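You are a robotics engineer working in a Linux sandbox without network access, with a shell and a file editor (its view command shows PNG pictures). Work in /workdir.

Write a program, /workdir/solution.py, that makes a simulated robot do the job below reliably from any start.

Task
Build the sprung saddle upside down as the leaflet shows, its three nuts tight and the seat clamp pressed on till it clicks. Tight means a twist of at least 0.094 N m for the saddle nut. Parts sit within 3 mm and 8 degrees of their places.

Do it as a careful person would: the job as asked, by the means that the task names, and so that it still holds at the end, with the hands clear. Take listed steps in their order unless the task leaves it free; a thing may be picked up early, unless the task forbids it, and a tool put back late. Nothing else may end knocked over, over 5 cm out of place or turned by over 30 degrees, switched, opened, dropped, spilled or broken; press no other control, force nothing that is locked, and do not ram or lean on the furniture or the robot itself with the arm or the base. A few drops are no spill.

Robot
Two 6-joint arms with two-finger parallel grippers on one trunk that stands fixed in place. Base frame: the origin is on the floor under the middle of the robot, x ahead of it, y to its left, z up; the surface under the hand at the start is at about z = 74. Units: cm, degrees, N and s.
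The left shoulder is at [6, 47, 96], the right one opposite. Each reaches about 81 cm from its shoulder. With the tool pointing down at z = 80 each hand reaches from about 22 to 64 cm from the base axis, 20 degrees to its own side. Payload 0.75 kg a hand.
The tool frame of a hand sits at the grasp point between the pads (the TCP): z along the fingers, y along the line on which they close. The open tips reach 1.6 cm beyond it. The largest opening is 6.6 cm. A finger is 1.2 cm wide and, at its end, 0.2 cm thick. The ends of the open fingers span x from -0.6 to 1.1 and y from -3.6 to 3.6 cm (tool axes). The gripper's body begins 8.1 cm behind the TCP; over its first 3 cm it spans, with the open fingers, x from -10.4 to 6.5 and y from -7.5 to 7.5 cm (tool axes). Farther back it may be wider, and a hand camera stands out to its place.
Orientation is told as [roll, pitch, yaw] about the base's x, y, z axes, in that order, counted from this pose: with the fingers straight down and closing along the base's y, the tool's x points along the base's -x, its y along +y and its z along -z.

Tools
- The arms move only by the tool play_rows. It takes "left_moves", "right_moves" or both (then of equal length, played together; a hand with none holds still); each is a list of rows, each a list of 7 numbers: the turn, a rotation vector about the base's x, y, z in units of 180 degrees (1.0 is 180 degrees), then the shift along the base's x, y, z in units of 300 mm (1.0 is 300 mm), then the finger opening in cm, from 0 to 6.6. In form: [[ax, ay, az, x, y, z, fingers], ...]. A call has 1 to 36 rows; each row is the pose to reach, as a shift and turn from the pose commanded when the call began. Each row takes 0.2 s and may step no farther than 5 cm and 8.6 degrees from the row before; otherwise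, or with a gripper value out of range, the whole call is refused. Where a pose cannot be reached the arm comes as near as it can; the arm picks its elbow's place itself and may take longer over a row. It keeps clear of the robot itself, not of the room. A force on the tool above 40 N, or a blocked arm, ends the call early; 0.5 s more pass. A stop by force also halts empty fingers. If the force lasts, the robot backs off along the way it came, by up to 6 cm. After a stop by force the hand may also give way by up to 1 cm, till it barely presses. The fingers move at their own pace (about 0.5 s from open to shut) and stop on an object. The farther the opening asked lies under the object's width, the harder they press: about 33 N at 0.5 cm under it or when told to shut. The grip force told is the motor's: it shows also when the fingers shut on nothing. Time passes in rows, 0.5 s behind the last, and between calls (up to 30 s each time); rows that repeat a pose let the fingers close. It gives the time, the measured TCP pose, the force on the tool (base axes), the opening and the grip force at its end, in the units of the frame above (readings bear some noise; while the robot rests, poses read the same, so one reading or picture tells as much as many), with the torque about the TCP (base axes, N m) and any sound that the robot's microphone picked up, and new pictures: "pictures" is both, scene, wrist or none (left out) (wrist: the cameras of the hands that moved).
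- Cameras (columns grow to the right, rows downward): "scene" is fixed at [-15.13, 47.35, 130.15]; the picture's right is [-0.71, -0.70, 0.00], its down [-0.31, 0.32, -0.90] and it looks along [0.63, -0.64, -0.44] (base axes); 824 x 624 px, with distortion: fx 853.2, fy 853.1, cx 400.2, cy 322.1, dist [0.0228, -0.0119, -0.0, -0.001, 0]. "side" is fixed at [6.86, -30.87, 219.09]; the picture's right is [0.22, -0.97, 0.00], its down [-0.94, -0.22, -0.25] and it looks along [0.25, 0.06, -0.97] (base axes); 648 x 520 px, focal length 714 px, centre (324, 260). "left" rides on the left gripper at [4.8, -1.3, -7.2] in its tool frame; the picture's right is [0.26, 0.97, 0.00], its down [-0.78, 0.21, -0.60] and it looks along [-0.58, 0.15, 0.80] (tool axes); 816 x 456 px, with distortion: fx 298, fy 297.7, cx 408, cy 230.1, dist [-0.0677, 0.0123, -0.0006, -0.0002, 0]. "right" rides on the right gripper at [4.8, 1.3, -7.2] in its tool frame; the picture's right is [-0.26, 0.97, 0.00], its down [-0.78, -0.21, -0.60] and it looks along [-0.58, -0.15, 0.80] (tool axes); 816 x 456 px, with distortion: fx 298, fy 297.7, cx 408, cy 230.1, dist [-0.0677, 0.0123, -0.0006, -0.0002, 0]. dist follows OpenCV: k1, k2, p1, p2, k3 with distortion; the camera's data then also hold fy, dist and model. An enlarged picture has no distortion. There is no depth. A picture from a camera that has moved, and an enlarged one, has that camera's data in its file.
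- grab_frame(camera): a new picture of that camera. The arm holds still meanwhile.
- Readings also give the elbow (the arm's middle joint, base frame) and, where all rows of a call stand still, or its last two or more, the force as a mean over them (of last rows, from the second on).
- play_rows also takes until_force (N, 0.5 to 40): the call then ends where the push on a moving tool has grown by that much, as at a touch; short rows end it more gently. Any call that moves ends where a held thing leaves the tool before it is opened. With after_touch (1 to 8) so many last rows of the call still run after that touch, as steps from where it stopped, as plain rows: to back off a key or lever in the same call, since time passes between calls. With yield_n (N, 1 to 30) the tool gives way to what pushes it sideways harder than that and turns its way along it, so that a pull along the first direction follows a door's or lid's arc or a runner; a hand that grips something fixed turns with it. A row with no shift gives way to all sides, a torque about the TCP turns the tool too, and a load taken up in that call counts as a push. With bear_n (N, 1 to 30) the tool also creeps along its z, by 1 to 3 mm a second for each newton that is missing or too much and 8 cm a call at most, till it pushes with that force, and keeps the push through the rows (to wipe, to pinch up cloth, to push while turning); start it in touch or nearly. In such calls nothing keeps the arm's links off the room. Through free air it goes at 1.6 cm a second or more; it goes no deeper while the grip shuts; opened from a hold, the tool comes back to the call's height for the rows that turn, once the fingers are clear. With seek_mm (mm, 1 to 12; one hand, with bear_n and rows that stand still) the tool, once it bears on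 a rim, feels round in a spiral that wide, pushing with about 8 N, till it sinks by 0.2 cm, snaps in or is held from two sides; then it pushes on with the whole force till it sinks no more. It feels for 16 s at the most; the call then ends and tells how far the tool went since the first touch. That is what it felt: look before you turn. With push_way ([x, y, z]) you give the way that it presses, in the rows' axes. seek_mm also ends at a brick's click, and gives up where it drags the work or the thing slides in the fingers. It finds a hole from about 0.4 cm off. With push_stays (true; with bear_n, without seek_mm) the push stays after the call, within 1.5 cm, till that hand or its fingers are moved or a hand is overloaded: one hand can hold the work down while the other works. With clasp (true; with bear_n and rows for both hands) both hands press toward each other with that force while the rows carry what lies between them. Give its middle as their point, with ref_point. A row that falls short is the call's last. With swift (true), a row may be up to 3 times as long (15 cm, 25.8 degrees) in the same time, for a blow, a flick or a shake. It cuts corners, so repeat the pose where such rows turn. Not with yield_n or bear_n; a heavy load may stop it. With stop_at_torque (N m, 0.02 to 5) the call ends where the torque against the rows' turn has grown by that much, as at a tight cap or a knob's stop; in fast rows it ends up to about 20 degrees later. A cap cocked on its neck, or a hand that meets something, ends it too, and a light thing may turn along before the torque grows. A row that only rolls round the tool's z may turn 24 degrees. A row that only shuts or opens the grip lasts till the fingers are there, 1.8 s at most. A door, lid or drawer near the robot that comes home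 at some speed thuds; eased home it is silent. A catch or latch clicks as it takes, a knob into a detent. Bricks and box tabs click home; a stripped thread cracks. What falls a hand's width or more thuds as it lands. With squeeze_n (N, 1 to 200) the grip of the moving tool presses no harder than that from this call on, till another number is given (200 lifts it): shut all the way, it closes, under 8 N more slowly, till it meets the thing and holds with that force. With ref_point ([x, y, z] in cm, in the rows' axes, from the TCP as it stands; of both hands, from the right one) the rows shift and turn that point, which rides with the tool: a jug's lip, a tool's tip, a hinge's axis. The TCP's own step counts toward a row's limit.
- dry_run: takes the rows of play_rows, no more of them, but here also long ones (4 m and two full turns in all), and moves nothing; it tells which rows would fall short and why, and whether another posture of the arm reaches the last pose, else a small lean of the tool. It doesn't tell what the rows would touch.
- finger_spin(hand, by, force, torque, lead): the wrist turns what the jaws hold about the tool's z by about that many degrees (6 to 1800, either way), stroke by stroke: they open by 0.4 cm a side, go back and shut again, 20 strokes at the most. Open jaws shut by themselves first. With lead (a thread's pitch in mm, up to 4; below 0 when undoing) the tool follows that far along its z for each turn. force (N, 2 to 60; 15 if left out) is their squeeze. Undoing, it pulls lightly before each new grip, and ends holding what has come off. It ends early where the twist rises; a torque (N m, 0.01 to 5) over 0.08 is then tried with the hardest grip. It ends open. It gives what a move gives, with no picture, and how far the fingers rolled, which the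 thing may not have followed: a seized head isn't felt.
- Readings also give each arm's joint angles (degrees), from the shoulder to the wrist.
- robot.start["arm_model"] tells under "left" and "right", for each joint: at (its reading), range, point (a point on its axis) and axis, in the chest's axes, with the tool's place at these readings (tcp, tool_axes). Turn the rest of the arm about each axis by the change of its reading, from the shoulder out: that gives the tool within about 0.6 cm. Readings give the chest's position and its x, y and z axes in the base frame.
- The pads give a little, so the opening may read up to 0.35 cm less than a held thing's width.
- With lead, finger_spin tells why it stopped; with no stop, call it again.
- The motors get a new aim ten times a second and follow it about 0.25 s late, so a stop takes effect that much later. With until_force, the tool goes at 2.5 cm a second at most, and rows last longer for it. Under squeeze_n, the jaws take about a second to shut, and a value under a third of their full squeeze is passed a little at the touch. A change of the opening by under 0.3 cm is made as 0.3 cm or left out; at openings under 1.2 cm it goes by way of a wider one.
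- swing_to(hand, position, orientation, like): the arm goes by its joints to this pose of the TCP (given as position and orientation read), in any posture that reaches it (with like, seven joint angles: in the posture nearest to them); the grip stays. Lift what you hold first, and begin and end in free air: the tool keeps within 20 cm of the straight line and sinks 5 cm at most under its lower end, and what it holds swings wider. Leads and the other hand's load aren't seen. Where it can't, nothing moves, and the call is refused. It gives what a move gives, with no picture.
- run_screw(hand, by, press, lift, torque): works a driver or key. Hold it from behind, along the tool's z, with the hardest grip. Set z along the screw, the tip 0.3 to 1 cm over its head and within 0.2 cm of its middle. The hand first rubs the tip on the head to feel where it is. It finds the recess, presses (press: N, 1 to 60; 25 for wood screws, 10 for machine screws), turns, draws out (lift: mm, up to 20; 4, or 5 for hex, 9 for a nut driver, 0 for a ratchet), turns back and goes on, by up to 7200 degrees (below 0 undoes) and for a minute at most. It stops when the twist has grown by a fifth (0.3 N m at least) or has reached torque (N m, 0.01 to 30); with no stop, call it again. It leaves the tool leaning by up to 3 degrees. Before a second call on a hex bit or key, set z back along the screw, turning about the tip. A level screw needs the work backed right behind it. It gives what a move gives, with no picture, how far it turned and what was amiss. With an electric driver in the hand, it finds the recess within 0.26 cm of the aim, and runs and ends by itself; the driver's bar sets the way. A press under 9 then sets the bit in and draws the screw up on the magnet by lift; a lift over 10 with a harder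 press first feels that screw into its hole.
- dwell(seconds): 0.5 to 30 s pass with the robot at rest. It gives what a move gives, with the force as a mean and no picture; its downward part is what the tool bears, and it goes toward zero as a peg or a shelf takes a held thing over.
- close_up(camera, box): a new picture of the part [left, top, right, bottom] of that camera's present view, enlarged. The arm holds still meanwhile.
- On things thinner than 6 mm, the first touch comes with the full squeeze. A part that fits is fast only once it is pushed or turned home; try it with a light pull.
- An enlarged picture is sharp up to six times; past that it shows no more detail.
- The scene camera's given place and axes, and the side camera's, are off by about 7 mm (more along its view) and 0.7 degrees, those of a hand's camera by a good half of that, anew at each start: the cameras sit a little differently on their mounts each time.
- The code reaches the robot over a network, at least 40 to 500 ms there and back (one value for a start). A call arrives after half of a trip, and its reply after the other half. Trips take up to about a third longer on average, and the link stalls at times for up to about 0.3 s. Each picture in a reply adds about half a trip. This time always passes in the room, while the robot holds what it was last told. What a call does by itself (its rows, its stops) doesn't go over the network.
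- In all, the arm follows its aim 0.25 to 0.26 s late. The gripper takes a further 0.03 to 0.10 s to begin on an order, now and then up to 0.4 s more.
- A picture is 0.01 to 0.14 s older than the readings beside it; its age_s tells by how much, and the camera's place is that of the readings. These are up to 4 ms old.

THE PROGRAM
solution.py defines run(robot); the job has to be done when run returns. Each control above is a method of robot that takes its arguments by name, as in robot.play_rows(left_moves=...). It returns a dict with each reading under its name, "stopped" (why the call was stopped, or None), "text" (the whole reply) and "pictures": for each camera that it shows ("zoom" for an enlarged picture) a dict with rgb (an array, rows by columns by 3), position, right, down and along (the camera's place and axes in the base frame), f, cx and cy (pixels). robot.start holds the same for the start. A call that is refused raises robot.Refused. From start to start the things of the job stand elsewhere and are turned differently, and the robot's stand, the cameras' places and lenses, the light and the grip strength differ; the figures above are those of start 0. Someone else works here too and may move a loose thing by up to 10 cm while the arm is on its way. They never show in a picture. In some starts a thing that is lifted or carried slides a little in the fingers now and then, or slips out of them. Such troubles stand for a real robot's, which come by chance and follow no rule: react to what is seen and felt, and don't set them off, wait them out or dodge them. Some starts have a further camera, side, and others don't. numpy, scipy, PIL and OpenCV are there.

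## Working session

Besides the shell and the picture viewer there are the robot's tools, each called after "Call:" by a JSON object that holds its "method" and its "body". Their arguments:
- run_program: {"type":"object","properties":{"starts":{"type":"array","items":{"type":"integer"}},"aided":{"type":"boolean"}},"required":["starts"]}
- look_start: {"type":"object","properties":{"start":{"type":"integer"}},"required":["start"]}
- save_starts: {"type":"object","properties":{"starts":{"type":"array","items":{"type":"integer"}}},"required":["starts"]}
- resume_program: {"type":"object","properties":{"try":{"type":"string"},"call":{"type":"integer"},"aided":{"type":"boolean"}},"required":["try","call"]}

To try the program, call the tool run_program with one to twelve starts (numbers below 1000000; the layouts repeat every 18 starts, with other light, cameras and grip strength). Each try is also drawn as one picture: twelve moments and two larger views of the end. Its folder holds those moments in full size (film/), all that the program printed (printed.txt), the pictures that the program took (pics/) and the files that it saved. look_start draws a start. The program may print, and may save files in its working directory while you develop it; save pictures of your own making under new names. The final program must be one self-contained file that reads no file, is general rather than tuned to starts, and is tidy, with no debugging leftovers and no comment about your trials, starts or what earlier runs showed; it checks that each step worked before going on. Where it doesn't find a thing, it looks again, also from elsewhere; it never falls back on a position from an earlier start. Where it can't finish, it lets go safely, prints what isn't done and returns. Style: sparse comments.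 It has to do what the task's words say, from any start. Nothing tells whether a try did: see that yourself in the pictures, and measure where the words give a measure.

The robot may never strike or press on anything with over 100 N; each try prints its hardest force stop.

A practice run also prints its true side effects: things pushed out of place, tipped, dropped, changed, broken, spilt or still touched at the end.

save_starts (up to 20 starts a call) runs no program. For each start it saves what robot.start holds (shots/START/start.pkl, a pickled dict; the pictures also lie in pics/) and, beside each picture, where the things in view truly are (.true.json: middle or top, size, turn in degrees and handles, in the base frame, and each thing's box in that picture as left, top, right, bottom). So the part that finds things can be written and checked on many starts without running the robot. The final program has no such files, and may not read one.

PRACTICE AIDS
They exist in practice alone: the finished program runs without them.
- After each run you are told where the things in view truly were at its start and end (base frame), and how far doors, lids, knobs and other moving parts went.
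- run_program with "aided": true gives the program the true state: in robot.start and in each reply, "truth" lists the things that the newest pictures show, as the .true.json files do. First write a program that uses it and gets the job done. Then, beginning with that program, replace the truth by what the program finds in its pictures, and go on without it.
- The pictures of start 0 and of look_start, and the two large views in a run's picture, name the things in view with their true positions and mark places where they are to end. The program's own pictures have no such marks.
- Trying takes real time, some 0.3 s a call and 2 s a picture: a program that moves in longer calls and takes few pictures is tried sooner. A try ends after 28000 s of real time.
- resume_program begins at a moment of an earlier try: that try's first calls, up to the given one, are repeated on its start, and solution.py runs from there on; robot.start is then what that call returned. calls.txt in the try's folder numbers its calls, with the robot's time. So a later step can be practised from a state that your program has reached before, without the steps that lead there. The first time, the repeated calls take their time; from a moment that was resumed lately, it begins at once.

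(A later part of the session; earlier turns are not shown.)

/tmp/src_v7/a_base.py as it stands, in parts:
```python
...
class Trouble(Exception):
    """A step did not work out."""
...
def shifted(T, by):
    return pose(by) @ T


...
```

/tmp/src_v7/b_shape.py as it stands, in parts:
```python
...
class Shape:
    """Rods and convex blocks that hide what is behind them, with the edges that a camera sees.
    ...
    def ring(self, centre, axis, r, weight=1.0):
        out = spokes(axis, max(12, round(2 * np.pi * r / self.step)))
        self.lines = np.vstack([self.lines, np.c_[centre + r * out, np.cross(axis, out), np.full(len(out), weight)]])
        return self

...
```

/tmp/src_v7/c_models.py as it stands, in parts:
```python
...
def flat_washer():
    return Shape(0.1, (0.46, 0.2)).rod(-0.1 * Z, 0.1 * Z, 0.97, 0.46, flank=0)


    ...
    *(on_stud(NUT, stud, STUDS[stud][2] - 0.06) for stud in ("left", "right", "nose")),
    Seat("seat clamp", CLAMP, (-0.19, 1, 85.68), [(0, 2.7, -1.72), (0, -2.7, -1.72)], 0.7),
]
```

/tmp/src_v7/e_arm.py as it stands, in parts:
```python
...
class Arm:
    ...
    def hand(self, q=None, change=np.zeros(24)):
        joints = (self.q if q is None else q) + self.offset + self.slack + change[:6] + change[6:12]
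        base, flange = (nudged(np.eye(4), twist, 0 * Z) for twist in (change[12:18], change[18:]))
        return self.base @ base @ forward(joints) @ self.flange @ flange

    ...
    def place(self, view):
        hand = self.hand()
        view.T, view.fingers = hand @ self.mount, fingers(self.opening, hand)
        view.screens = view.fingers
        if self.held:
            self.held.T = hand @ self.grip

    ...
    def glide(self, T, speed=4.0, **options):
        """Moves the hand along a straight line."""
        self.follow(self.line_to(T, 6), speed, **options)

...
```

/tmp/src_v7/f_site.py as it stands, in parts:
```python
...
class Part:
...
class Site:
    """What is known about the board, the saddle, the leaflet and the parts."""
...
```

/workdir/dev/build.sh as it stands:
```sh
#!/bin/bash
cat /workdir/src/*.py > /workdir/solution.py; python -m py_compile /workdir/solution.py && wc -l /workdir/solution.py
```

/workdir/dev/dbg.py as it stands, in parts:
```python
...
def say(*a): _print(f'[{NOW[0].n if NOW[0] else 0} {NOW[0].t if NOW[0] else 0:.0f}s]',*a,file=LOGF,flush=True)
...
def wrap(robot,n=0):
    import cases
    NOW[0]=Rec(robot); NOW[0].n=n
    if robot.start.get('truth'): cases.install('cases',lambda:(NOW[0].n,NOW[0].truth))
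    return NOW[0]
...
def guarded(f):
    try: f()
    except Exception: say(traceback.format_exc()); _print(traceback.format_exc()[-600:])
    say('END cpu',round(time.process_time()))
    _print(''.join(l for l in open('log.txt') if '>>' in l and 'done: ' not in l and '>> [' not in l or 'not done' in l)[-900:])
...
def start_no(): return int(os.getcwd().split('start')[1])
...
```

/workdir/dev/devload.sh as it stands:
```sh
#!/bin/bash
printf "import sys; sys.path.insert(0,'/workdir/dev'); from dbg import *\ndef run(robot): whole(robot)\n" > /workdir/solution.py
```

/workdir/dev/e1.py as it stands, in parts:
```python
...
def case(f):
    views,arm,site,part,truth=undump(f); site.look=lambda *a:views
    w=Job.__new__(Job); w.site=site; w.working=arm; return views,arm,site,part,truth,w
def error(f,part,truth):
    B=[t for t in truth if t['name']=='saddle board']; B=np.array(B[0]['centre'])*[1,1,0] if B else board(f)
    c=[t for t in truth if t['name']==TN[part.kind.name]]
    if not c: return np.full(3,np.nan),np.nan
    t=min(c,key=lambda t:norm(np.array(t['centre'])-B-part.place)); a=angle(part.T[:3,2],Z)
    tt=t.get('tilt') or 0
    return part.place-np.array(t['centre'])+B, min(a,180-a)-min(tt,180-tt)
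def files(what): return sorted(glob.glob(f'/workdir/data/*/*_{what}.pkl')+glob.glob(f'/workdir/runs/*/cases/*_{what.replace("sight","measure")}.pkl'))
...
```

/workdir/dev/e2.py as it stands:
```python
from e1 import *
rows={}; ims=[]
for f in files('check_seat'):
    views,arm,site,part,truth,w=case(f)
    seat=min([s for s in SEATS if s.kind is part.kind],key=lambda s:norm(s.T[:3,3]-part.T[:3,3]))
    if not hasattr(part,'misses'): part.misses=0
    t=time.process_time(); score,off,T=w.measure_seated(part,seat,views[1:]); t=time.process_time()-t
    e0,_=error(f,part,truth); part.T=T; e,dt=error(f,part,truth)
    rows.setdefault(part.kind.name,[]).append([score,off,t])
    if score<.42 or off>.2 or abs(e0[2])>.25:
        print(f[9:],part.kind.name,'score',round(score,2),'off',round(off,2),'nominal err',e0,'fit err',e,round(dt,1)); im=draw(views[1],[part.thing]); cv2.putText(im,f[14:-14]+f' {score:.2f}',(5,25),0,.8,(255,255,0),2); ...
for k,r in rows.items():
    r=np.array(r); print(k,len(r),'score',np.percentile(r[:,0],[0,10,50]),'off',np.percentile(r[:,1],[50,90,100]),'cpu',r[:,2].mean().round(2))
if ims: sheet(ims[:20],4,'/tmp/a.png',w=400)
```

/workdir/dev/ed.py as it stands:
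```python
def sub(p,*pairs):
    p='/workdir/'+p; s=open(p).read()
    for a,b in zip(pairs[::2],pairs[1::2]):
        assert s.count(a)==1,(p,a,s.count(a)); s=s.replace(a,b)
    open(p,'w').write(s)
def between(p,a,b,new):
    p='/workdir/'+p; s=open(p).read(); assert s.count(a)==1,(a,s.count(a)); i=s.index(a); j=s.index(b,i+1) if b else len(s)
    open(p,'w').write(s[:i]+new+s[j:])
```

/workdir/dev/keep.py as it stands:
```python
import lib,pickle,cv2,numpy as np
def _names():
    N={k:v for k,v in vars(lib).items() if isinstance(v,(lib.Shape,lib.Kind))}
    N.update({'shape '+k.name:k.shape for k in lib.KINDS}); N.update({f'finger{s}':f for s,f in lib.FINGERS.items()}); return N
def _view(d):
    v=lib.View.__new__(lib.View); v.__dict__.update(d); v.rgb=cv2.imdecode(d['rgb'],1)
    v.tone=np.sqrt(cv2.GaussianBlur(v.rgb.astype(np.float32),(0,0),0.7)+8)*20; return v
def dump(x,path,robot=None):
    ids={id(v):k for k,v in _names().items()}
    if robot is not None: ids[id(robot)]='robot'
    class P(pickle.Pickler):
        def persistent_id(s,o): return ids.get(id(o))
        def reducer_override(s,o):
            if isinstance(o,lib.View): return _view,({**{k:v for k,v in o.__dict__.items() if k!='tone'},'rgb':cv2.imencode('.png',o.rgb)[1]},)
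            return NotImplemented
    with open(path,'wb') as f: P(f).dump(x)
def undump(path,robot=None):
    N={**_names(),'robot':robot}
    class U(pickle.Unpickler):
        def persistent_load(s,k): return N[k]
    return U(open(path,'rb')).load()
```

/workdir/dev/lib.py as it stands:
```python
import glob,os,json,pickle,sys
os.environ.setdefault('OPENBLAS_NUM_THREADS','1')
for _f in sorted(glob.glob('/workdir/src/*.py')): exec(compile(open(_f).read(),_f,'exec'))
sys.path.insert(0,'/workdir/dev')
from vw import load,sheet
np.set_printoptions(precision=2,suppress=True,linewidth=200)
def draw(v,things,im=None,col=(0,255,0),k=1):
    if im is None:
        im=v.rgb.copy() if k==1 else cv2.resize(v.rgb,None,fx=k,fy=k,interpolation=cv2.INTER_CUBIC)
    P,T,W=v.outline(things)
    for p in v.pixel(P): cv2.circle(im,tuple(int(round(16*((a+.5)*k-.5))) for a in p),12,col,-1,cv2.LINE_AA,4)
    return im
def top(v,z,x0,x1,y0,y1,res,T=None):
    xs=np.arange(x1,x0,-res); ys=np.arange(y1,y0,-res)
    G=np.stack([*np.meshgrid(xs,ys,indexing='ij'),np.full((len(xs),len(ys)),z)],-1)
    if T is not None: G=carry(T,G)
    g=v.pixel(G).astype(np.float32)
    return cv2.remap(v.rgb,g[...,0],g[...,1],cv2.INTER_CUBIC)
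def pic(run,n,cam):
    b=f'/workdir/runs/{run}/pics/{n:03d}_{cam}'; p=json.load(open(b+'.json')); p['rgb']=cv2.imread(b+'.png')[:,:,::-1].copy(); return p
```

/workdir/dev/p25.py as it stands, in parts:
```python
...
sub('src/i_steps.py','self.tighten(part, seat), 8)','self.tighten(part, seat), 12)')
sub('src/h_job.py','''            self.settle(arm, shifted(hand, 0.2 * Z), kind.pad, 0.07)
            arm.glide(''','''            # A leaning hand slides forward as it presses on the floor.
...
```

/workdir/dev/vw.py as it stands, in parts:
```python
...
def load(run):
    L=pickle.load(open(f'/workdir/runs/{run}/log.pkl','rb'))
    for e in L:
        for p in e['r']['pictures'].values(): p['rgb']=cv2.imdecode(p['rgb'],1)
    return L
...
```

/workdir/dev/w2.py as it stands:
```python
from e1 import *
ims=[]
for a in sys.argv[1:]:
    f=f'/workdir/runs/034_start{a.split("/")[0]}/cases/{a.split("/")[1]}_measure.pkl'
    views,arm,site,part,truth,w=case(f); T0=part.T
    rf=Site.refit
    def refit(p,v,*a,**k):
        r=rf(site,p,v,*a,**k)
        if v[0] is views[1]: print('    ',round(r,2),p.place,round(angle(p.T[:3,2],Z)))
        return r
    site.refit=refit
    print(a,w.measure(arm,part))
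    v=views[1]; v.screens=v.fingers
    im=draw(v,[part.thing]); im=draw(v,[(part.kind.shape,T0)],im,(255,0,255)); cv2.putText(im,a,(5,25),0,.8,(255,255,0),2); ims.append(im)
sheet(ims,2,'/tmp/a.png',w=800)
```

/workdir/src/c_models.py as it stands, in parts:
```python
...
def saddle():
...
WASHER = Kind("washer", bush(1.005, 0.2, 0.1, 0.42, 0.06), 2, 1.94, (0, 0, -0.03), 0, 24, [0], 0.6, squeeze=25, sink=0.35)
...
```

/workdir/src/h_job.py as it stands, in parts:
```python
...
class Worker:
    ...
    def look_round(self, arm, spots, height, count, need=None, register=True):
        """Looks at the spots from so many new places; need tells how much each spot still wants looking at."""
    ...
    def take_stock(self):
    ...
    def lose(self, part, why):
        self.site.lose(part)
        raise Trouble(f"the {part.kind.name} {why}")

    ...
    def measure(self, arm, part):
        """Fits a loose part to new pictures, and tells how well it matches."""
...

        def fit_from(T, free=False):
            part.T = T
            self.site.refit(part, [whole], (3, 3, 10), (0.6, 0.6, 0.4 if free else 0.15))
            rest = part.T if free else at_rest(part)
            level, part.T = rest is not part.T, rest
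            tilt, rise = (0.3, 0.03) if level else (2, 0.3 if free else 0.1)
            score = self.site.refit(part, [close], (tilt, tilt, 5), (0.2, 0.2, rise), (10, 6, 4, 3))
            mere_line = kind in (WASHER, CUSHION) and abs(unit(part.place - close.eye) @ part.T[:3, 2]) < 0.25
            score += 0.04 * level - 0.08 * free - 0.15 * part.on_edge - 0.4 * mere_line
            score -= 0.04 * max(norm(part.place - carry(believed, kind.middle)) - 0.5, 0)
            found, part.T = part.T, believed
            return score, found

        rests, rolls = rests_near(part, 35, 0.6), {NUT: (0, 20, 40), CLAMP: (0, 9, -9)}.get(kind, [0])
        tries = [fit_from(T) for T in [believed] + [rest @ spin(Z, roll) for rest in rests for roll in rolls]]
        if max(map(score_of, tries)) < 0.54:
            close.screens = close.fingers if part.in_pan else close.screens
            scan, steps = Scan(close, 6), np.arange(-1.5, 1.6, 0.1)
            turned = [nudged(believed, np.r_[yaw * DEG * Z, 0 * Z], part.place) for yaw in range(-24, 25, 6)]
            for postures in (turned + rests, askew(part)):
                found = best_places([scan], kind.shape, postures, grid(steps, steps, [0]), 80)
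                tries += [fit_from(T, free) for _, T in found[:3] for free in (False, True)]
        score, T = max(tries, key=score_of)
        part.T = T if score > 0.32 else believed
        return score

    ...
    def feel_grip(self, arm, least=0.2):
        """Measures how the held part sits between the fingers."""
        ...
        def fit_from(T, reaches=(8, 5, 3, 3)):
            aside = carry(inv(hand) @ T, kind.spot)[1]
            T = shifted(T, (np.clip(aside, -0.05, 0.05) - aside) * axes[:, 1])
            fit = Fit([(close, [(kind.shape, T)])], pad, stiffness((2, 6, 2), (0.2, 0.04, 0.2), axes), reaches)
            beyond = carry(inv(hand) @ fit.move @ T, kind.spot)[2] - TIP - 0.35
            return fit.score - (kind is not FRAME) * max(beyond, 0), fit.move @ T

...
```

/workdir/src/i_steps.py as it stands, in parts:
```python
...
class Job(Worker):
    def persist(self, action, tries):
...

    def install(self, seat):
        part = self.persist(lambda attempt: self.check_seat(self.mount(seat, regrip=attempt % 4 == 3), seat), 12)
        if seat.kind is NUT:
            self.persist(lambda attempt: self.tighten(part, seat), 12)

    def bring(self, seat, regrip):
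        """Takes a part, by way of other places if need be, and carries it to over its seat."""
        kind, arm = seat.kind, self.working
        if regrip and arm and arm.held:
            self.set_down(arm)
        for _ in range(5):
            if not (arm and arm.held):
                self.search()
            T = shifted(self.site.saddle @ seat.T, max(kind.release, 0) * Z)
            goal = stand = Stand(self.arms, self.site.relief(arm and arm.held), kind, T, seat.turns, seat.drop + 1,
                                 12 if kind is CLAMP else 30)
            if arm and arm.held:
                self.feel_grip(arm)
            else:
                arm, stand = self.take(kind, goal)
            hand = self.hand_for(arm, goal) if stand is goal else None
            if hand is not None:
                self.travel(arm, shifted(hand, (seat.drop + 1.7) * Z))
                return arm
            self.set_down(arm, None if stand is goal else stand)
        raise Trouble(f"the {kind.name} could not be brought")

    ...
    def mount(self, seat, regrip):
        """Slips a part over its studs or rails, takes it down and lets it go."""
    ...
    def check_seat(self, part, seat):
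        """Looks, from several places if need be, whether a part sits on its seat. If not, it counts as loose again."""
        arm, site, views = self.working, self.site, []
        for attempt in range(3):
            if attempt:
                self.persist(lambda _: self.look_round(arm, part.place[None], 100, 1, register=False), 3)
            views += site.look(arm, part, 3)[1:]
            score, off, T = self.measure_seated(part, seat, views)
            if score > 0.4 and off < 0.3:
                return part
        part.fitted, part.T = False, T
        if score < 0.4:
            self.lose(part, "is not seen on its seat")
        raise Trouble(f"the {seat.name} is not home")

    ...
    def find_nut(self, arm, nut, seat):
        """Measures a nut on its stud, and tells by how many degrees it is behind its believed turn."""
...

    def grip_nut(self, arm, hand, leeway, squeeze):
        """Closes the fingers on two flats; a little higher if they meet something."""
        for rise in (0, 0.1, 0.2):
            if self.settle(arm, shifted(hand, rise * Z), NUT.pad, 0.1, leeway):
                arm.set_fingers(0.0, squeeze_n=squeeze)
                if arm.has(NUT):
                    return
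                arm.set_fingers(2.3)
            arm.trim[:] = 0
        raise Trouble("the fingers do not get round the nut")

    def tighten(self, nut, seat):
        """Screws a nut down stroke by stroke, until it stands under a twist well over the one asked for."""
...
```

```bash
cd /workdir; cp /tmp/src_v7/c_models.py src/c_models.py; sed -i 's/(-0.19, 1, 85.68)/(-0.13, 1, 85.68)/' src/c_models.py; cd dev; cat > w6.py <<'EOF'
from e1 import *
import lib
def variant(R,c,rb,rt,cb,wt,wb):
    s=Shape(0.1,(rb,0.2-2*cb)).rod(-(0.1-c)*Z,(0.1-c)*Z,R,flank=0)
    for side in (1,-1):
        if wt: s.ring(side*0.1*Z,Z,rt,wt)
        if wb: s.ring(side*(0.1-cb)*Z,Z,rb,wb)
    return s
import pickle
try: F=pickle.load(open('/tmp/wf.pkl','rb'))
except Exception:
    F=[(what,f) for what in ('sight','feel_grip') for f in files(what) if any(r in f for r in ('034_','031_','029_')) and case(f)[3].kind is WASHER]
    pickle.dump(F,open('/tmp/wf.pkl','wb'))
for a in sys.argv[1:]:
    if a!='now': WASHER.shape=variant(*eval(a))
    R={}
    for what,f in F:
        if '548/cases/0472' in f or '548/cases/0498' in f or ('029_' in f or '031_' in f) and what!='sight': continue
        views,arm,site,part,truth,w=case(f)
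        try: s=w.measure(arm,part) if what=='sight' else w.feel_grip(arm)[0]
        except Trouble: s=0
        e,dt=error(f,part,truth); R.setdefault(what,[]).append([s,norm(e[:2]),abs(e[2]),abs(dt)])
    for k,r in R.items():
        r=np.array(r); print(a,k,len(r),'score',np.percentile(r[:,0],[0,5,50]),'xy',np.nanpercentile(r[:,1],[50,95,100]),'z',np.nanpercentile(r[:,2],[50,95,100]),'tilt',np.nanpercentile(r[:,3],[50,95,100]),flush=True)
EOF
python w6.py now; (python w6.py 1.01,.035,.42,.48,.05,1,0 1.01,.035,.42,.48,.05,1,1 &  python w6.py .97,0,.48,.48,0,1,0 1.0,.035,.48,.48,0,1,0; wait)
```

```text
now sight 88 score [0.4  0.44 0.53] xy [0.05 0.09 0.13] z [0.01 0.02 0.09] tilt [0.06 0.15 0.88]
now feel_grip 106 score [0.4  0.48 0.63] xy [0.06 0.11 0.15] z [0.04 0.11 0.15] tilt [0.37 0.94 4.99]
.97,0,.48,.48,0,1,0 sight 88 score [0.25 0.48 0.59] xy [0.06 0.1  0.13] z [0.02 0.03 0.05] tilt [0.06 0.15 0.23]
.97,0,.48,.48,0,1,0 feel_grip 106 score [0.47 0.55 0.72] xy [0.06 0.11 0.16] z [0.02 0.08 0.21] tilt [0.27 0.74 1.66]
1.01,.035,.42,.48,.05,1,0 sight 88 score [0.29 0.5  0.63] xy [0.09 0.29 0.38] z [0.06 0.52 0.56] tilt [0.19 1.8  2.16]
1.01,.035,.42,.48,.05,1,0 feel_grip 106 score [0.53 0.59 0.77] xy [0.07 0.13 0.15] z [0.03 0.07 0.1 ] tilt [0.43 0.93 1.35]
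1.0,.035,.48,.48,0,1,0 sight 88 score [0.28 0.47 0.61] xy [0.06 0.25 0.34] z [0.03 0.4  0.43] tilt [0.21 1.66 1.93]
1.0,.035,.48,.48,0,1,0 feel_grip 106 score [0.5  0.57 0.7 ] xy [0.05 0.11 0.14] z [0.02 0.08 0.11] tilt [0.55 1.1  1.46]
1.01,.035,.42,.48,.05,1,1 sight 88 score [0.33 0.46 0.61] xy [0.08 0.29 0.37] z [0.04 0.52 0.56] tilt [0.16 1.23 1.67]
1.01,.035,.42,.48,.05,1,1 feel_grip 106 score [0.45 0.51 0.69] xy [0.07 0.13 0.14] z [0.03 0.07 0.1 ] tilt [0.43 0.82 1.34]
```

```bash
cd /workdir/dev; sed -i 's/^        e,dt=error(f,part,truth); R.setdefault/        if s<.42: print("   low",a,f[14:],round(s,2))\n        e,dt=error(f,part,truth); R.setdefault/' w6.py; (python w6.py .97,0,.47,.47,0,1,0 .97,0,.48,.48,0,1,0 &  python w6.py .965,0,.475,.475,0,1,0 .975,0,.475,.475,0,1,0; wait)
```

```text
.965,0,.475,.475,0,1,0 sight 88 score [0.46 0.49 0.59] xy [0.05 0.1  0.14] z [0.01 0.02 0.03] tilt [0.07 0.13 0.19]
.965,0,.475,.475,0,1,0 feel_grip 106 score [0.47 0.54 0.73] xy [0.05 0.1  0.21] z [0.03 0.09 0.23] tilt [0.28 0.63 2.15]
   low .97,0,.47,.47,0,1,0 031_start11/cases/0151_measure.pkl 0.27
.97,0,.47,.47,0,1,0 sight 88 score [0.27 0.47 0.56] xy [0.06 0.1  0.13] z [0.01 0.02 0.1 ] tilt [0.06 0.13 1.02]
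.97,0,.47,.47,0,1,0 feel_grip 106 score [0.44 0.51 0.7 ] xy [0.06 0.11 0.16] z [0.03 0.12 0.19] tilt [0.29 0.75 2.34]
   low .975,0,.475,.475,0,1,0 029_start368/cases/0486_measure.pkl 0.36
   low .975,0,.475,.475,0,1,0 031_start11/cases/0151_measure.pkl 0.27
.975,0,.475,.475,0,1,0 sight 88 score [0.27 0.47 0.57] xy [0.06 0.1  0.13] z [0.01 0.03 0.16] tilt [0.1  0.18 0.3 ]
.975,0,.475,.475,0,1,0 feel_grip 106 score [0.45 0.53 0.71] xy [0.07 0.13 0.16] z [0.03 0.1  0.18] tilt [0.32 0.85 1.37]
   low .97,0,.48,.48,0,1,0 031_start11/cases/0151_measure.pkl 0.25
.97,0,.48,.48,0,1,0 sight 88 score [0.25 0.48 0.59] xy [0.06 0.1  0.13] z [0.02 0.03 0.05] tilt [0.06 0.15 0.23]
.97,0,.48,.48,0,1,0 feel_grip 106 score [0.47 0.55 0.72] xy [0.06 0.11 0.16] z [0.02 0.08 0.21] tilt [0.27 0.74 1.66]
```

```bash
cd /workdir; sed -i 's/Shape(0.1, (0.46, 0.2)).rod(-0.1 \* Z, 0.1 \* Z, 0.97, 0.46, flank=0)/Shape(0.1, (0.48, 0.2)).rod(-0.1 * Z, 0.1 * Z, 0.97, 0.48, flank=0)/' src/c_models.py; cd dev; sed -i 's#034_start{a.split("/")\[0\]}#{a.split("/")[0]}#' w2.py; python w2.py 031_start11/0151 029_start368/0486
```

```text
     0.17 [-3.41 23.73 75.8 ] 0
     0.17 [-3.41 23.73 75.8 ] 0
     0.16 [-3.41 23.73 75.8 ] 0
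     0.33 [-3.4  23.79 75.71] 3
     0.16 [-3.41 23.73 75.8 ] 0
     0.33 [-3.4  23.79 75.71] 3
     0.16 [-3.41 23.73 75.8 ] 0
     0.33 [-3.4  23.79 75.71] 3
     0.17 [-3.56 23.46 76.05] 15
     0.16 [-3.57 23.43 76.07] 15
     0.13 [-3.41 23.54 76.01] 14
     0.13 [-3.39 23.59 75.97] 14
     0.13 [-3.46 23.54 76.05] 14
     0.17 [-3.43 23.63 75.88] 13
031_start11/0151 0.25082822695778917
     0.44 [-4.3  16.37 74.98] 0
     0.44 [-4.3  16.37 74.98] 0
     0.44 [-4.3  16.37 74.98] 0
     0.45 [-4.29 16.39 74.96] 0
     0.44 [-4.3  16.37 74.98] 0
     0.45 [-4.29 16.39 74.96] 0
     0.43 [-4.3  16.37 74.98] 0
     0.44 [-4.29 16.39 74.96] 0
     0.24 [-4.35 16.22 75.23] 15
     0.23 [-4.33 16.24 75.19] 16
     0.25 [-4.3  16.18 75.25] 14
     0.26 [-4.3  16.16 75.29] 14
     0.22 [-4.33 16.25 75.12] 15
     0.22 [-4.31 16.32 75.01] 14
029_start368/0486 0.48337024695948105
```

View /tmp/a.png

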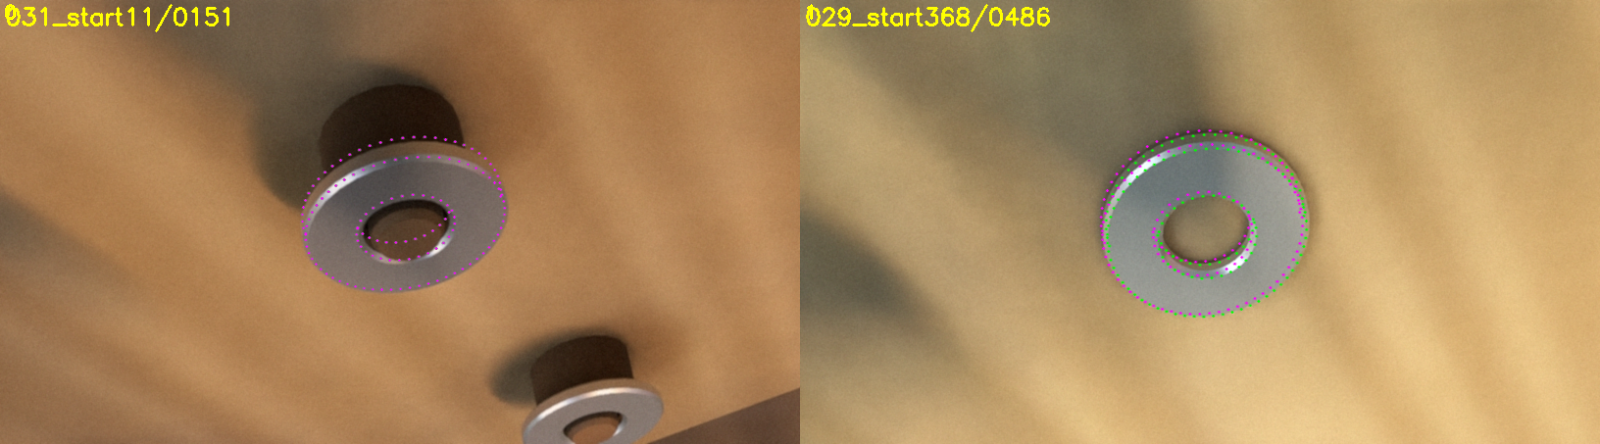

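```bash
cd /workdir; python - <<'EOF'
import sys; sys.path.insert(0,'dev')
from ed import *
sub('src/c_models.py','Shape(0.1, (0.48, 0.2)).rod(-0.1 * Z, 0.1 * Z, 0.97, 0.48, flank=0)','Shape(0.1, (0.475, 0.2)).rod(-0.1 * Z, 0.1 * Z, 0.965, 0.475, flank=0)')
sub('src/h_job.py','''        def fit_from(T, free=False):
            part.T = T
            self.site.refit(part, [whole], (3, 3, 10), (0.6, 0.6, 0.4 if free else 0.15))
''','''        def fit_from(T, free=False, roughly_first=True):
            part.T = T
            if roughly_first:
                self.site.refit(part, [whole], (3, 3, 10), (0.6, 0.6, 0.4 if free else 0.15))
''','''                tries += [fit_from(T, free) for _, T in found[:3] for free in (False, True)]
''','''                tries += [fit_from(T, free) for _, T in found[:3] for free in (False, True)]
                tries += [fit_from(T, roughly_first=False) for _, T in found[:2]]
''')
EOF
cd dev; (python w6.py now .97,0,.48,.48,0,1,0 & (for r in 034_ 031_; do python e1.py sight '' $r 2>&1 | cut -c1-200 | tail -32; done) > /tmp/o.txt; wait); cat /tmp/o.txt
```

```text
now sight 88 score [0.46 0.49 0.59] xy [0.05 0.1  0.14] z [0.01 0.02 0.03] tilt [0.07 0.13 0.19]
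now feel_grip 106 score [0.47 0.54 0.73] xy [0.05 0.1  0.21] z [0.03 0.09 0.23] tilt [0.28 0.62 2.15]
.97,0,.48,.48,0,1,0 sight 88 score [0.47 0.49 0.59] xy [0.06 0.1  0.13] z [0.02 0.03 0.05] tilt [0.07 0.15 0.23]
.97,0,.48,.48,0,1,0 feel_grip 106 score [0.47 0.55 0.72] xy [0.06 0.11 0.16] z [0.02 0.08 0.21] tilt [0.27 0.74 1.66]
034_start543/cases/0078_measure.pkl cushion 0.06 [-8.46  1.54  0.01] 0.0
034_start547/cases/0148_measure.pkl spring 0.05 [-9.43 -2.39 -0.06] 0.0
034_start548/cases/0261_measure.pkl spring 0.06 [6.89 4.12 0.  ] 0.0
034_start548/cases/0472_measure.pkl washer 0.21 [1.13 1.78 0.67] 39.7
034_start548/cases/0498_measure.pkl washer 0.21 [1.16 1.8  0.68] 40.2
034_start548/cases/0984_measure.pkl nut 0.62 [-0.24 -0.05  0.03] 0.1
nut 59 score [0.54 0.58 0.66] xy [0.04 0.1  0.24] z [0.01 0.01 0.02 0.03 0.04] tilt [0.06 0.11 0.15] cpu 0.1
seat clamp 41 score [0.46 0.52 0.6 ] xy [0.06 0.13 0.2 ] z [-0.1  -0.05  0.01  0.03  0.11] tilt [0.14 0.31 0.42] cpu 0.26
cushion 41 score [0.06 0.57 0.67] xy [0.05 0.15 8.6 ] z [-0.04  0.01  0.04  0.05  0.06] tilt [0.13 0.21 0.25] cpu 0.05
spring 54 score [0.05 0.54 0.66] xy [0.08 0.14 9.73] z [-0.07 -0.04 -0.02  0.02  0.06] tilt [0.13 0.27 0.36] cpu 0.1
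spacer 20 score [0.62 0.64 0.72] xy [0.03 0.08 0.1 ] z [-0.02 -0.    0.02  0.04  0.05] tilt [0.07 0.17 0.21] cpu 0.06
rail frame 14 score [0.69 0.71 0.77] xy [0.05 0.07 0.08] z [0.04 0.05 0.1  0.16 0.16] tilt [0.33 0.73 0.82] cpu 0.08
washer 32 score [0.21 0.5  0.56] xy [0.06 0.08 2.14] z [-0.02 -0.01  0.01  0.02  0.68] tilt [ 0.07  0.13 40.23] cpu 0.24
031_start14/cases/0199_measure.pkl seat clamp 0.49 [-0.15 -0.14 -0.03] 9.9
031_start16/cases/0214_measure.pkl spring 0.04 [-4.13 -7.81 -0.  ] 0.1
031_start7/cases/0174_measure.pkl spacer 0.04 [ 5.39 -0.8   0.  ] 0.0
031_start8/cases/0122_measure.pkl nut 0.64 [-0.06 -0.01 -0.07] -12.9
031_start8/cases/0221_measure.pkl nut 0.65 [-0.05 -0.01 -0.07] -12.7
031_start8/cases/0255_measure.pkl nut 0.18 [-0.24  5.32 -0.57] -24.5
031_start8/cases/0258_measure.pkl nut 0.23 [-0.24  5.38 -0.58] -26.3
031_start8/cases/0261_measure.pkl nut 0.26 [ 6.72  5.36 -0.18] -29.0
031_start8/cases/0317_measure.pkl nut 0.64 [-0.05 -0.02 -0.05] -12.6
nut 103 score [0.18 0.59 0.67] xy [0.05 0.08 8.59] z [-0.58  0.01  0.02  0.07  0.15] tilt [ 0.09  0.63 29.  ] cpu 0.38
spring 25 score [0.04 0.53 0.63] xy [0.05 0.14 8.84] z [-0.06 -0.04 -0.01 -0.    0.01] tilt [0.14 0.29 0.4 ] cpu 0.11
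seat clamp 22 score [0.46 0.52 0.58] xy [0.05 0.09 0.2 ] z [-0.06 -0.05  0.02  0.05  0.06] tilt [0.13 0.27 9.9 ] cpu 0.32
washer 37 score [0.46 0.51 0.64] xy [0.05 0.1  0.14] z [-0.02  0.    0.01  0.02  0.03] tilt [0.07 0.11 0.19] cpu 0.17
cushion 7 score [0.53 0.57 0.64] xy [0.11 0.11 0.12] z [0.02 0.02 0.04 0.08 0.11] tilt [0.22 0.27 0.29] cpu 0.12
spacer 10 score [0.04 0.6  0.81] xy [0.04 0.63 5.45] z [0.   0.01 0.03 0.03 0.03] tilt [0.02 0.05 0.06] cpu 0.07
rail frame 6 score [0.62 0.63 0.68] xy [0.04 0.07 0.09] z [0.05 0.06 0.1  0.18 0.19] tilt [0.29 0.64 0.73] cpu 0.09
```

```bash
cd /workdir; sed -i 's/Shape(0.1, (0.475, 0.2)).rod(-0.1 \* Z, 0.1 \* Z, 0.965, 0.475, flank=0)/Shape(0.1, (0.48, 0.2)).rod(-0.1 * Z, 0.1 * Z, 0.97, 0.48, flank=0)/' src/c_models.py; grep -n "0.97, 0.48" src/c_models.py; cd dev; (python e2.py 2>&1 | cut -c1-200 | tail -40 > /tmp/o.txt & python v3.py $(cd ../runs; ls -d 034_*) 2>&1 | cut -c1-200; wait); cat /tmp/o.txt
```

```text
139:    return Shape(0.1, (0.48, 0.2)).rod(-0.1 * Z, 0.1 * Z, 0.97, 0.48, flank=0)
034_start540 17s ['nut', 'seat clamp'] missing []
034_start541 20s ['nut', 'seat clamp', 'nut', 'spring'] missing []
034_start542 14s ['spring', 'seat clamp', 'nut', 'nut', 'nut'] missing []
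034_start543 16s ['spring', 'seat clamp', 'nut'] missing []
034_start544 12s ['nut', 'nut', 'nut', 'seat clamp'] missing []
034_start545 16s ['seat clamp', 'spring'] missing []
034_start546 18s ['nut', 'nut', 'spring'] missing []
034_start547 14s ['nut', 'nut', 'seat clamp'] missing []
034_start548 16s ['nut', 'spacer', 'spring', 'nut', 'spring', 'seat clamp', 'nut'] missing []
034_start551 17s ['seat clamp', 'nut', 'nut'] missing []
034_start553 15s ['nut', 'nut'] missing []
034_start556 17s ['nut', 'nut', 'seat clamp'] missing []
runs/022_start0/cases/0290_check_seat.pkl rail frame score 0.58 off 1.51 nominal err [ 0.07  0.03 -0.8 ] fit err [-0.    0.02  0.03] -0.2
runs/022_start0/cases/0296_check_seat.pkl rail frame score 0.63 off 1.63 nominal err [ 0.07  0.05 -0.8 ] fit err [-0.    0.02  0.08] 0.3
runs/022_start0/cases/0357_check_seat.pkl washer score 0.4 off 0.1 nominal err [ 0.05  0.07 -0.1 ] fit err [ 0.01  0.02 -0.  ] -4.4
runs/027_start0/cases/0289_check_seat.pkl rail frame score 0.58 off 1.5 nominal err [ 0.06  0.03 -0.7 ] fit err [0.   0.03 0.13] -0.3
runs/027_start0/cases/0292_check_seat.pkl rail frame score 0.64 off 1.59 nominal err [ 0.06  0.04 -0.7 ] fit err [0.   0.02 0.17] 0.1
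runs/027_start0/cases/0295_check_seat.pkl rail frame score 0.65 off 1.57 nominal err [ 0.05  0.05 -0.7 ] fit err [0.   0.05 0.17] -0.0
cushion 66 score [0.74 0.77 0.82] off [0.1  0.13 0.15] cpu 0.05
spring 65 score [0.56 0.62 0.72] off [0.06 0.09 0.11] cpu 0.06
spacer 32 score [0.77 0.78 0.83] off [0.07 0.1  0.13] cpu 0.05
rail frame 39 score [0.55 0.62 0.68] off [0.08 1.51 1.63] cpu 0.29
washer 62 score [0.4  0.6  0.91] off [0.04 0.07 0.15] cpu 0.05
nut 88 score [0.66 0.74 0.79] off [0.04 0.06 0.1 ] cpu 0.05
seat clamp 26 score [0.59 0.62 0.63] off [0.04 0.08 0.11] cpu 0.09
```

```bash
cd /workdir; cp -r src /tmp/src_v8; dev/build.sh; wc solution.py; awk 'length>120{print FILENAME": "FNR}' solution.py; python -m pyflakes solution.py 2>&1 | head; python -c "import solution; print('ok')"; cat src/a_base.py; diff -r /tmp/src_v7 src
```

```text
2045 /workdir/solution.py
 2045 12540 99013 solution.py
python3.13: No module named pyflakes
ok
"""Builds the sprung saddle: both hand cameras locate everything by fitting shape models to edges."""
import functools
import itertools

import cv2
import numpy as np
from scipy.interpolate import CubicSpline
from scipy.spatial import ConvexHull
from scipy.spatial.transform import Rotation

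cv2.setNumThreads(1)
X, Y, Z = np.eye(3)
DEG = np.pi / 180
norm = np.linalg.norm


class Trouble(Exception):
    """A step did not work out."""


class Stopped(Trouble):
    """The robot ended a move early."""


FAULTS = Trouble, ValueError, LookupError, ArithmeticError


def unit(v):
    v = np.asarray(v, float)
    return v / (norm(v, axis=-1, keepdims=True) + 1e-12)


def turn(vector):
    return Rotation.from_rotvec(vector).as_matrix()


def turn_vector(R):
    return Rotation.from_matrix(R).as_rotvec()


def pose(p=(0, 0, 0), R=None):
    T = np.eye(4)
    T[:3, 3] = p
    if R is not None:
        T[:3, :3] = R
    return T


def spin(axis, degrees):
    return pose(R=turn(np.asarray(axis, float) * degrees * DEG))


def inv(T):
    return pose(-T[:3, 3] @ T[:3, :3], T[:3, :3].T)


def carry(T, points):
    moved = np.asarray(points, float) @ np.swapaxes(T[..., :3, :3], -1, -2)
    return moved + (T[:3, 3] if T.ndim == 2 else T[..., None, :3, 3])


def shifted(T, by):
    return pose(by) @ T


def nudged(T, twist, pivot):
    """T turned by twist[:3] about the pivot and shifted by twist[3:]."""
    R = turn(twist[:3])
    return pose(pivot - R @ pivot + twist[3:], R) @ T


def twist_between(A, B, pivot):
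    D = B @ inv(A)
    return np.r_[turn_vector(D[:3, :3]), carry(D, pivot) - pivot]


def swing(a, b):
    """The shortest rotation that takes direction a to b."""
    return turn(unit(np.cross(a, b)) * np.arctan2(norm(np.cross(a, b)), np.dot(a, b)))


def angle(a, b):
    return np.arctan2(norm(np.cross(a, b)), np.dot(a, b)) / DEG


def rates(f, n, pivot):
    """The twists about the pivot that small changes of the n arguments of the pose f cause."""
    rest = f(np.zeros(n))
    return np.array([twist_between(rest, f(1e-5 * e), pivot) for e in np.eye(n)]).T / 1e-5


def stiffness(turn_sd, shift_sd, axes=np.eye(3)):
    """Information matrix of a pose that is known to so many degrees and centimetres along the axes."""
    both = np.kron(np.eye(2), axes)
    return both / np.r_[np.ones(3) * turn_sd * DEG, np.ones(3) * shift_sd] ** 2 @ both.T


def grid(xs, ys, zs):
    return np.array(list(itertools.product(xs, ys, zs)), float)
diff -r /tmp/src_v7/c_models.py src/c_models.py
139c139
<     return Shape(0.1, (0.46, 0.2)).rod(-0.1 * Z, 0.1 * Z, 0.97, 0.46, flank=0)
---
>     return Shape(0.1, (0.48, 0.2)).rod(-0.1 * Z, 0.1 * Z, 0.97, 0.48, flank=0)
224c224
<     Seat("seat clamp", CLAMP, (-0.19, 1, 85.68), [(0, 2.7, -1.72), (0, -2.7, -1.72)], 0.7),
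---
>     Seat("seat clamp", CLAMP, (-0.13, 1, 85.68), [(0, 2.7, -1.72), (0, -2.7, -1.72)], 0.7),
diff -r /tmp/src_v7/h_job.py src/h_job.py
146c146
<         def fit_from(T, free=False):
---
>         def fit_from(T, free=False, roughly_first=True):
148c148,149
<             self.site.refit(part, [whole], (3, 3, 10), (0.6, 0.6, 0.4 if free else 0.15))
---
>             if roughly_first:
>                 self.site.refit(part, [whole], (3, 3, 10), (0.6, 0.6, 0.4 if free else 0.15))
153c154,156
<             score += 0.04 * level - 0.08 * free - 0.15 * part.on_edge
---
>             mere_line = kind in (WASHER, CUSHION) and abs(unit(part.place - close.eye) @ part.T[:3, 2]) < 0.25
>             score += 0.04 * level - 0.08 * free - 0.15 * part.on_edge - 0.4 * mere_line
>             score -= 0.04 * max(norm(part.place - carry(believed, kind.middle)) - 0.5, 0)
159a163
>             close.screens = close.fingers if part.in_pan else close.screens
164a169
>                 tries += [fit_from(T, roughly_first=False) for _, T in found[:2]]
diff -r /tmp/src_v7/i_steps.py src/i_steps.py
149c149
<     def find_nut(self, arm, nut):
---
>     def find_nut(self, arm, nut, seat):
152,158c152,166
<         (whole, close), tries = site.look(arm, nut, 2.4), []
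<         believed = nut.T
<         for behind in (0, 20, 40):
<             nut.T = pose(nut.place) @ spin(Z, behind) @ pose(R=believed[:3, :3])
<             site.refit(nut, [whole], (0.5, 0.5, 10), (0.15, 0.15, 0.1), (6, 3))
<             tries.append((site.refit(nut, [close], (0.5, 0.5, 10), 0.1, (14, 8, 5, 3)), nut.T))
<             nut.T = believed
---
>         whole, close = site.look(arm, nut, 2.4)
>         believed = pose((*carry(site.saddle, seat.T[:3, 3])[:2], nut.place[2]), nut.T[:3, :3])
>         postures = [pose(believed[:3, 3]) @ spin(Z, yaw_of(believed) + behind) for behind in range(0, 60, 10)]
> 
>         def fit_from(T, roughly_first):
>             nut.T = T
>             if roughly_first:
>                 site.refit(nut, [whole], (0.5, 0.5, 10), (0.15, 0.15, 0.1), (6, 3))
>             return site.refit(nut, [close], (0.5, 0.5, 10), 0.1, (14, 8, 5, 3)), nut.T
> 
>         tries = [fit_from(T, True) for T in postures[::2]]
>         if max(map(score_of, tries)) < 0.55:
>             close.screens, steps = close.fingers, np.arange(-0.6, 0.61, 0.04)
>             found = best_places([Scan(close, 4)], NUT.shape, postures, grid(steps, steps, [0]), 80)
>             tries += [fit_from(T, False) for _, T in found[:3]]
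160c168,169
<         if score < 0.25:
---
>         if score < 0.35:
>             nut.T = believed
191,193c200,201
<             stud = carry(self.site.saddle, seat.T[:3, 3])
<             place = stud[:2] + np.clip((nut.place - stud)[:2], -0.05, 0.05)
<             return roll, pose((*place, (low + high) / 2)) @ frame @ spin(Z, roll) @ pose(-NUT.pad), (high - low) / 2
---
>             place = (*nut.place[:2], (low + high) / 2)
>             return roll, pose(place) @ frame @ spin(Z, roll) @ pose(-NUT.pad), (high - low) / 2
197c205
<             if self.find_nut(arm, nut) > 15 and not stiff and nut.place[2] < seated + 0.2:
---
>             if self.find_nut(arm, nut, seat) > 15 and not stiff and nut.place[2] < seated + 0.2:
216c224
<                 self.find_nut(arm, nut)
---
>                 self.find_nut(arm, nut, seat)
```

```bash
cd /workdir/dev; cat > n5.py <<'EOF'
# find_nut where there is no nut, and from other viewpoints where there is one
from e1 import *
out={}
for f in files('check_seat'):
    if not any(r in f for r in ('034_','029_')): continue
    views,arm,site,part,truth,w=case(f)
    if part.kind not in (WASHER,NUT,FRAME): continue
    if part.kind is FRAME: continue
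    seat=min([s for s in SEATS if s.kind is NUT],key=lambda s:norm(s.T[:3,3]-part.place))
    for dz in ((0,-.7) if part.kind is WASHER else (0,)):
        nut=Part(NUT,site.saddle@shifted(seat.T,dz*Z)); nut.fitted=True
        site.parts=[p for p in site.parts if not(p is part and p.kind is NUT)]
        scores=[]; rf=Site.refit
        def refit(p,v,*a,**k):
            r=rf(site,p,v,*a,**k)
            if v[0] is views[1]: scores.append(r)
            return r
        site.refit=refit
        try: w.find_nut(arm,nut,seat)
        except Trouble: pass
        out.setdefault((part.kind.name,dz),[]).append(max(scores))
for k,v in out.items(): print(k,len(v),np.percentile(v,[0,10,50,90,100]))
EOF
python n5.py
```

```text
('washer', 0) 42 [0.11 0.13 0.16 0.21 0.24]
('washer', -0.7) 42 [0.15 0.18 0.22 0.25 0.27]
('nut', 0) 63 [0.64 0.73 0.79 0.82 0.85]
```

```bash
cd /workdir; python - <<'EOF'
import sys; sys.path.insert(0,'dev')
from ed import *
between('src/i_steps.py','    def install(self, seat):','    def bring(','''    def install(self, seat):
        part = None

        def go_on(attempt):
            nonlocal part
            if part in self.site.parts:
                self.find_nut_anew(part, seat)
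            else:
                part = self.check_seat(self.mount(seat, regrip=attempt % 4 == 3), seat)
            if seat.kind is NUT:
                self.tighten(part, seat)

        self.persist(go_on, 20 if seat.kind is NUT else 14)

''')
sub('src/i_steps.py','        if score < 0.35:\n            nut.T = believed','        if score < 0.4:\n            nut.T = believed',
'''    def grip_nut(self''','''    def find_nut_anew(self, nut, seat):
        """Looks from other places whether a nut is still on its stud."""
        for _ in range(3):
            self.look_round(self.working, nut.place[None], 100, 1, register=False)
            with contextlib.suppress(Trouble):
                return self.find_nut(self.working, nut, seat)
        self.lose(nut, "has come off its stud")

    def grip_nut(self''')
sub('src/a_base.py','import functools\n','import contextlib\nimport functools\n')
EOF
cat >> dev/dbg.py <<'EOF'
def off_test(robot):
    R=wrap(robot); n=start_no(); job=Job(R); N=[0]; seat=SEATS[8+n%3]
    def stroke(arm,degrees,centre):
        N[0]+=1
        if N[0]==1: say('   INJECTED trouble, nut stays'); raise Trouble('injected')
        if N[0]==2:
            arm.glide(shifted(arm.hand(),1.5*Z),learn=False); arm.glide(shifted(arm.hand(),[-1.5,1.0*(-1)**n,0]),learn=False); say('   INJECTED pull off'); return False
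        if N[0]==3: return _stroke(arm,degrees,centre)
        say('>> OUTCOME second stroke reached'); raise KeyboardInterrupt
    _stroke=Job.stroke; Job.stroke=staticmethod(stroke)
    def go():
        job.take_stock()
        try: job.install(seat)
        except KeyboardInterrupt: pass
    guarded(go)
EOF
cat dev/devload.sh; dev/devload.sh; sed -i 's/whole(robot)/off_test(robot)/' solution.py; cat solution.py
```

```text
#!/bin/bash
printf "import sys; sys.path.insert(0,'/workdir/dev'); from dbg import *\ndef run(robot): whole(robot)\n" > /workdir/solution.py
import sys; sys.path.insert(0,'/workdir/dev'); from dbg import *
def run(robot): off_test(robot)
```

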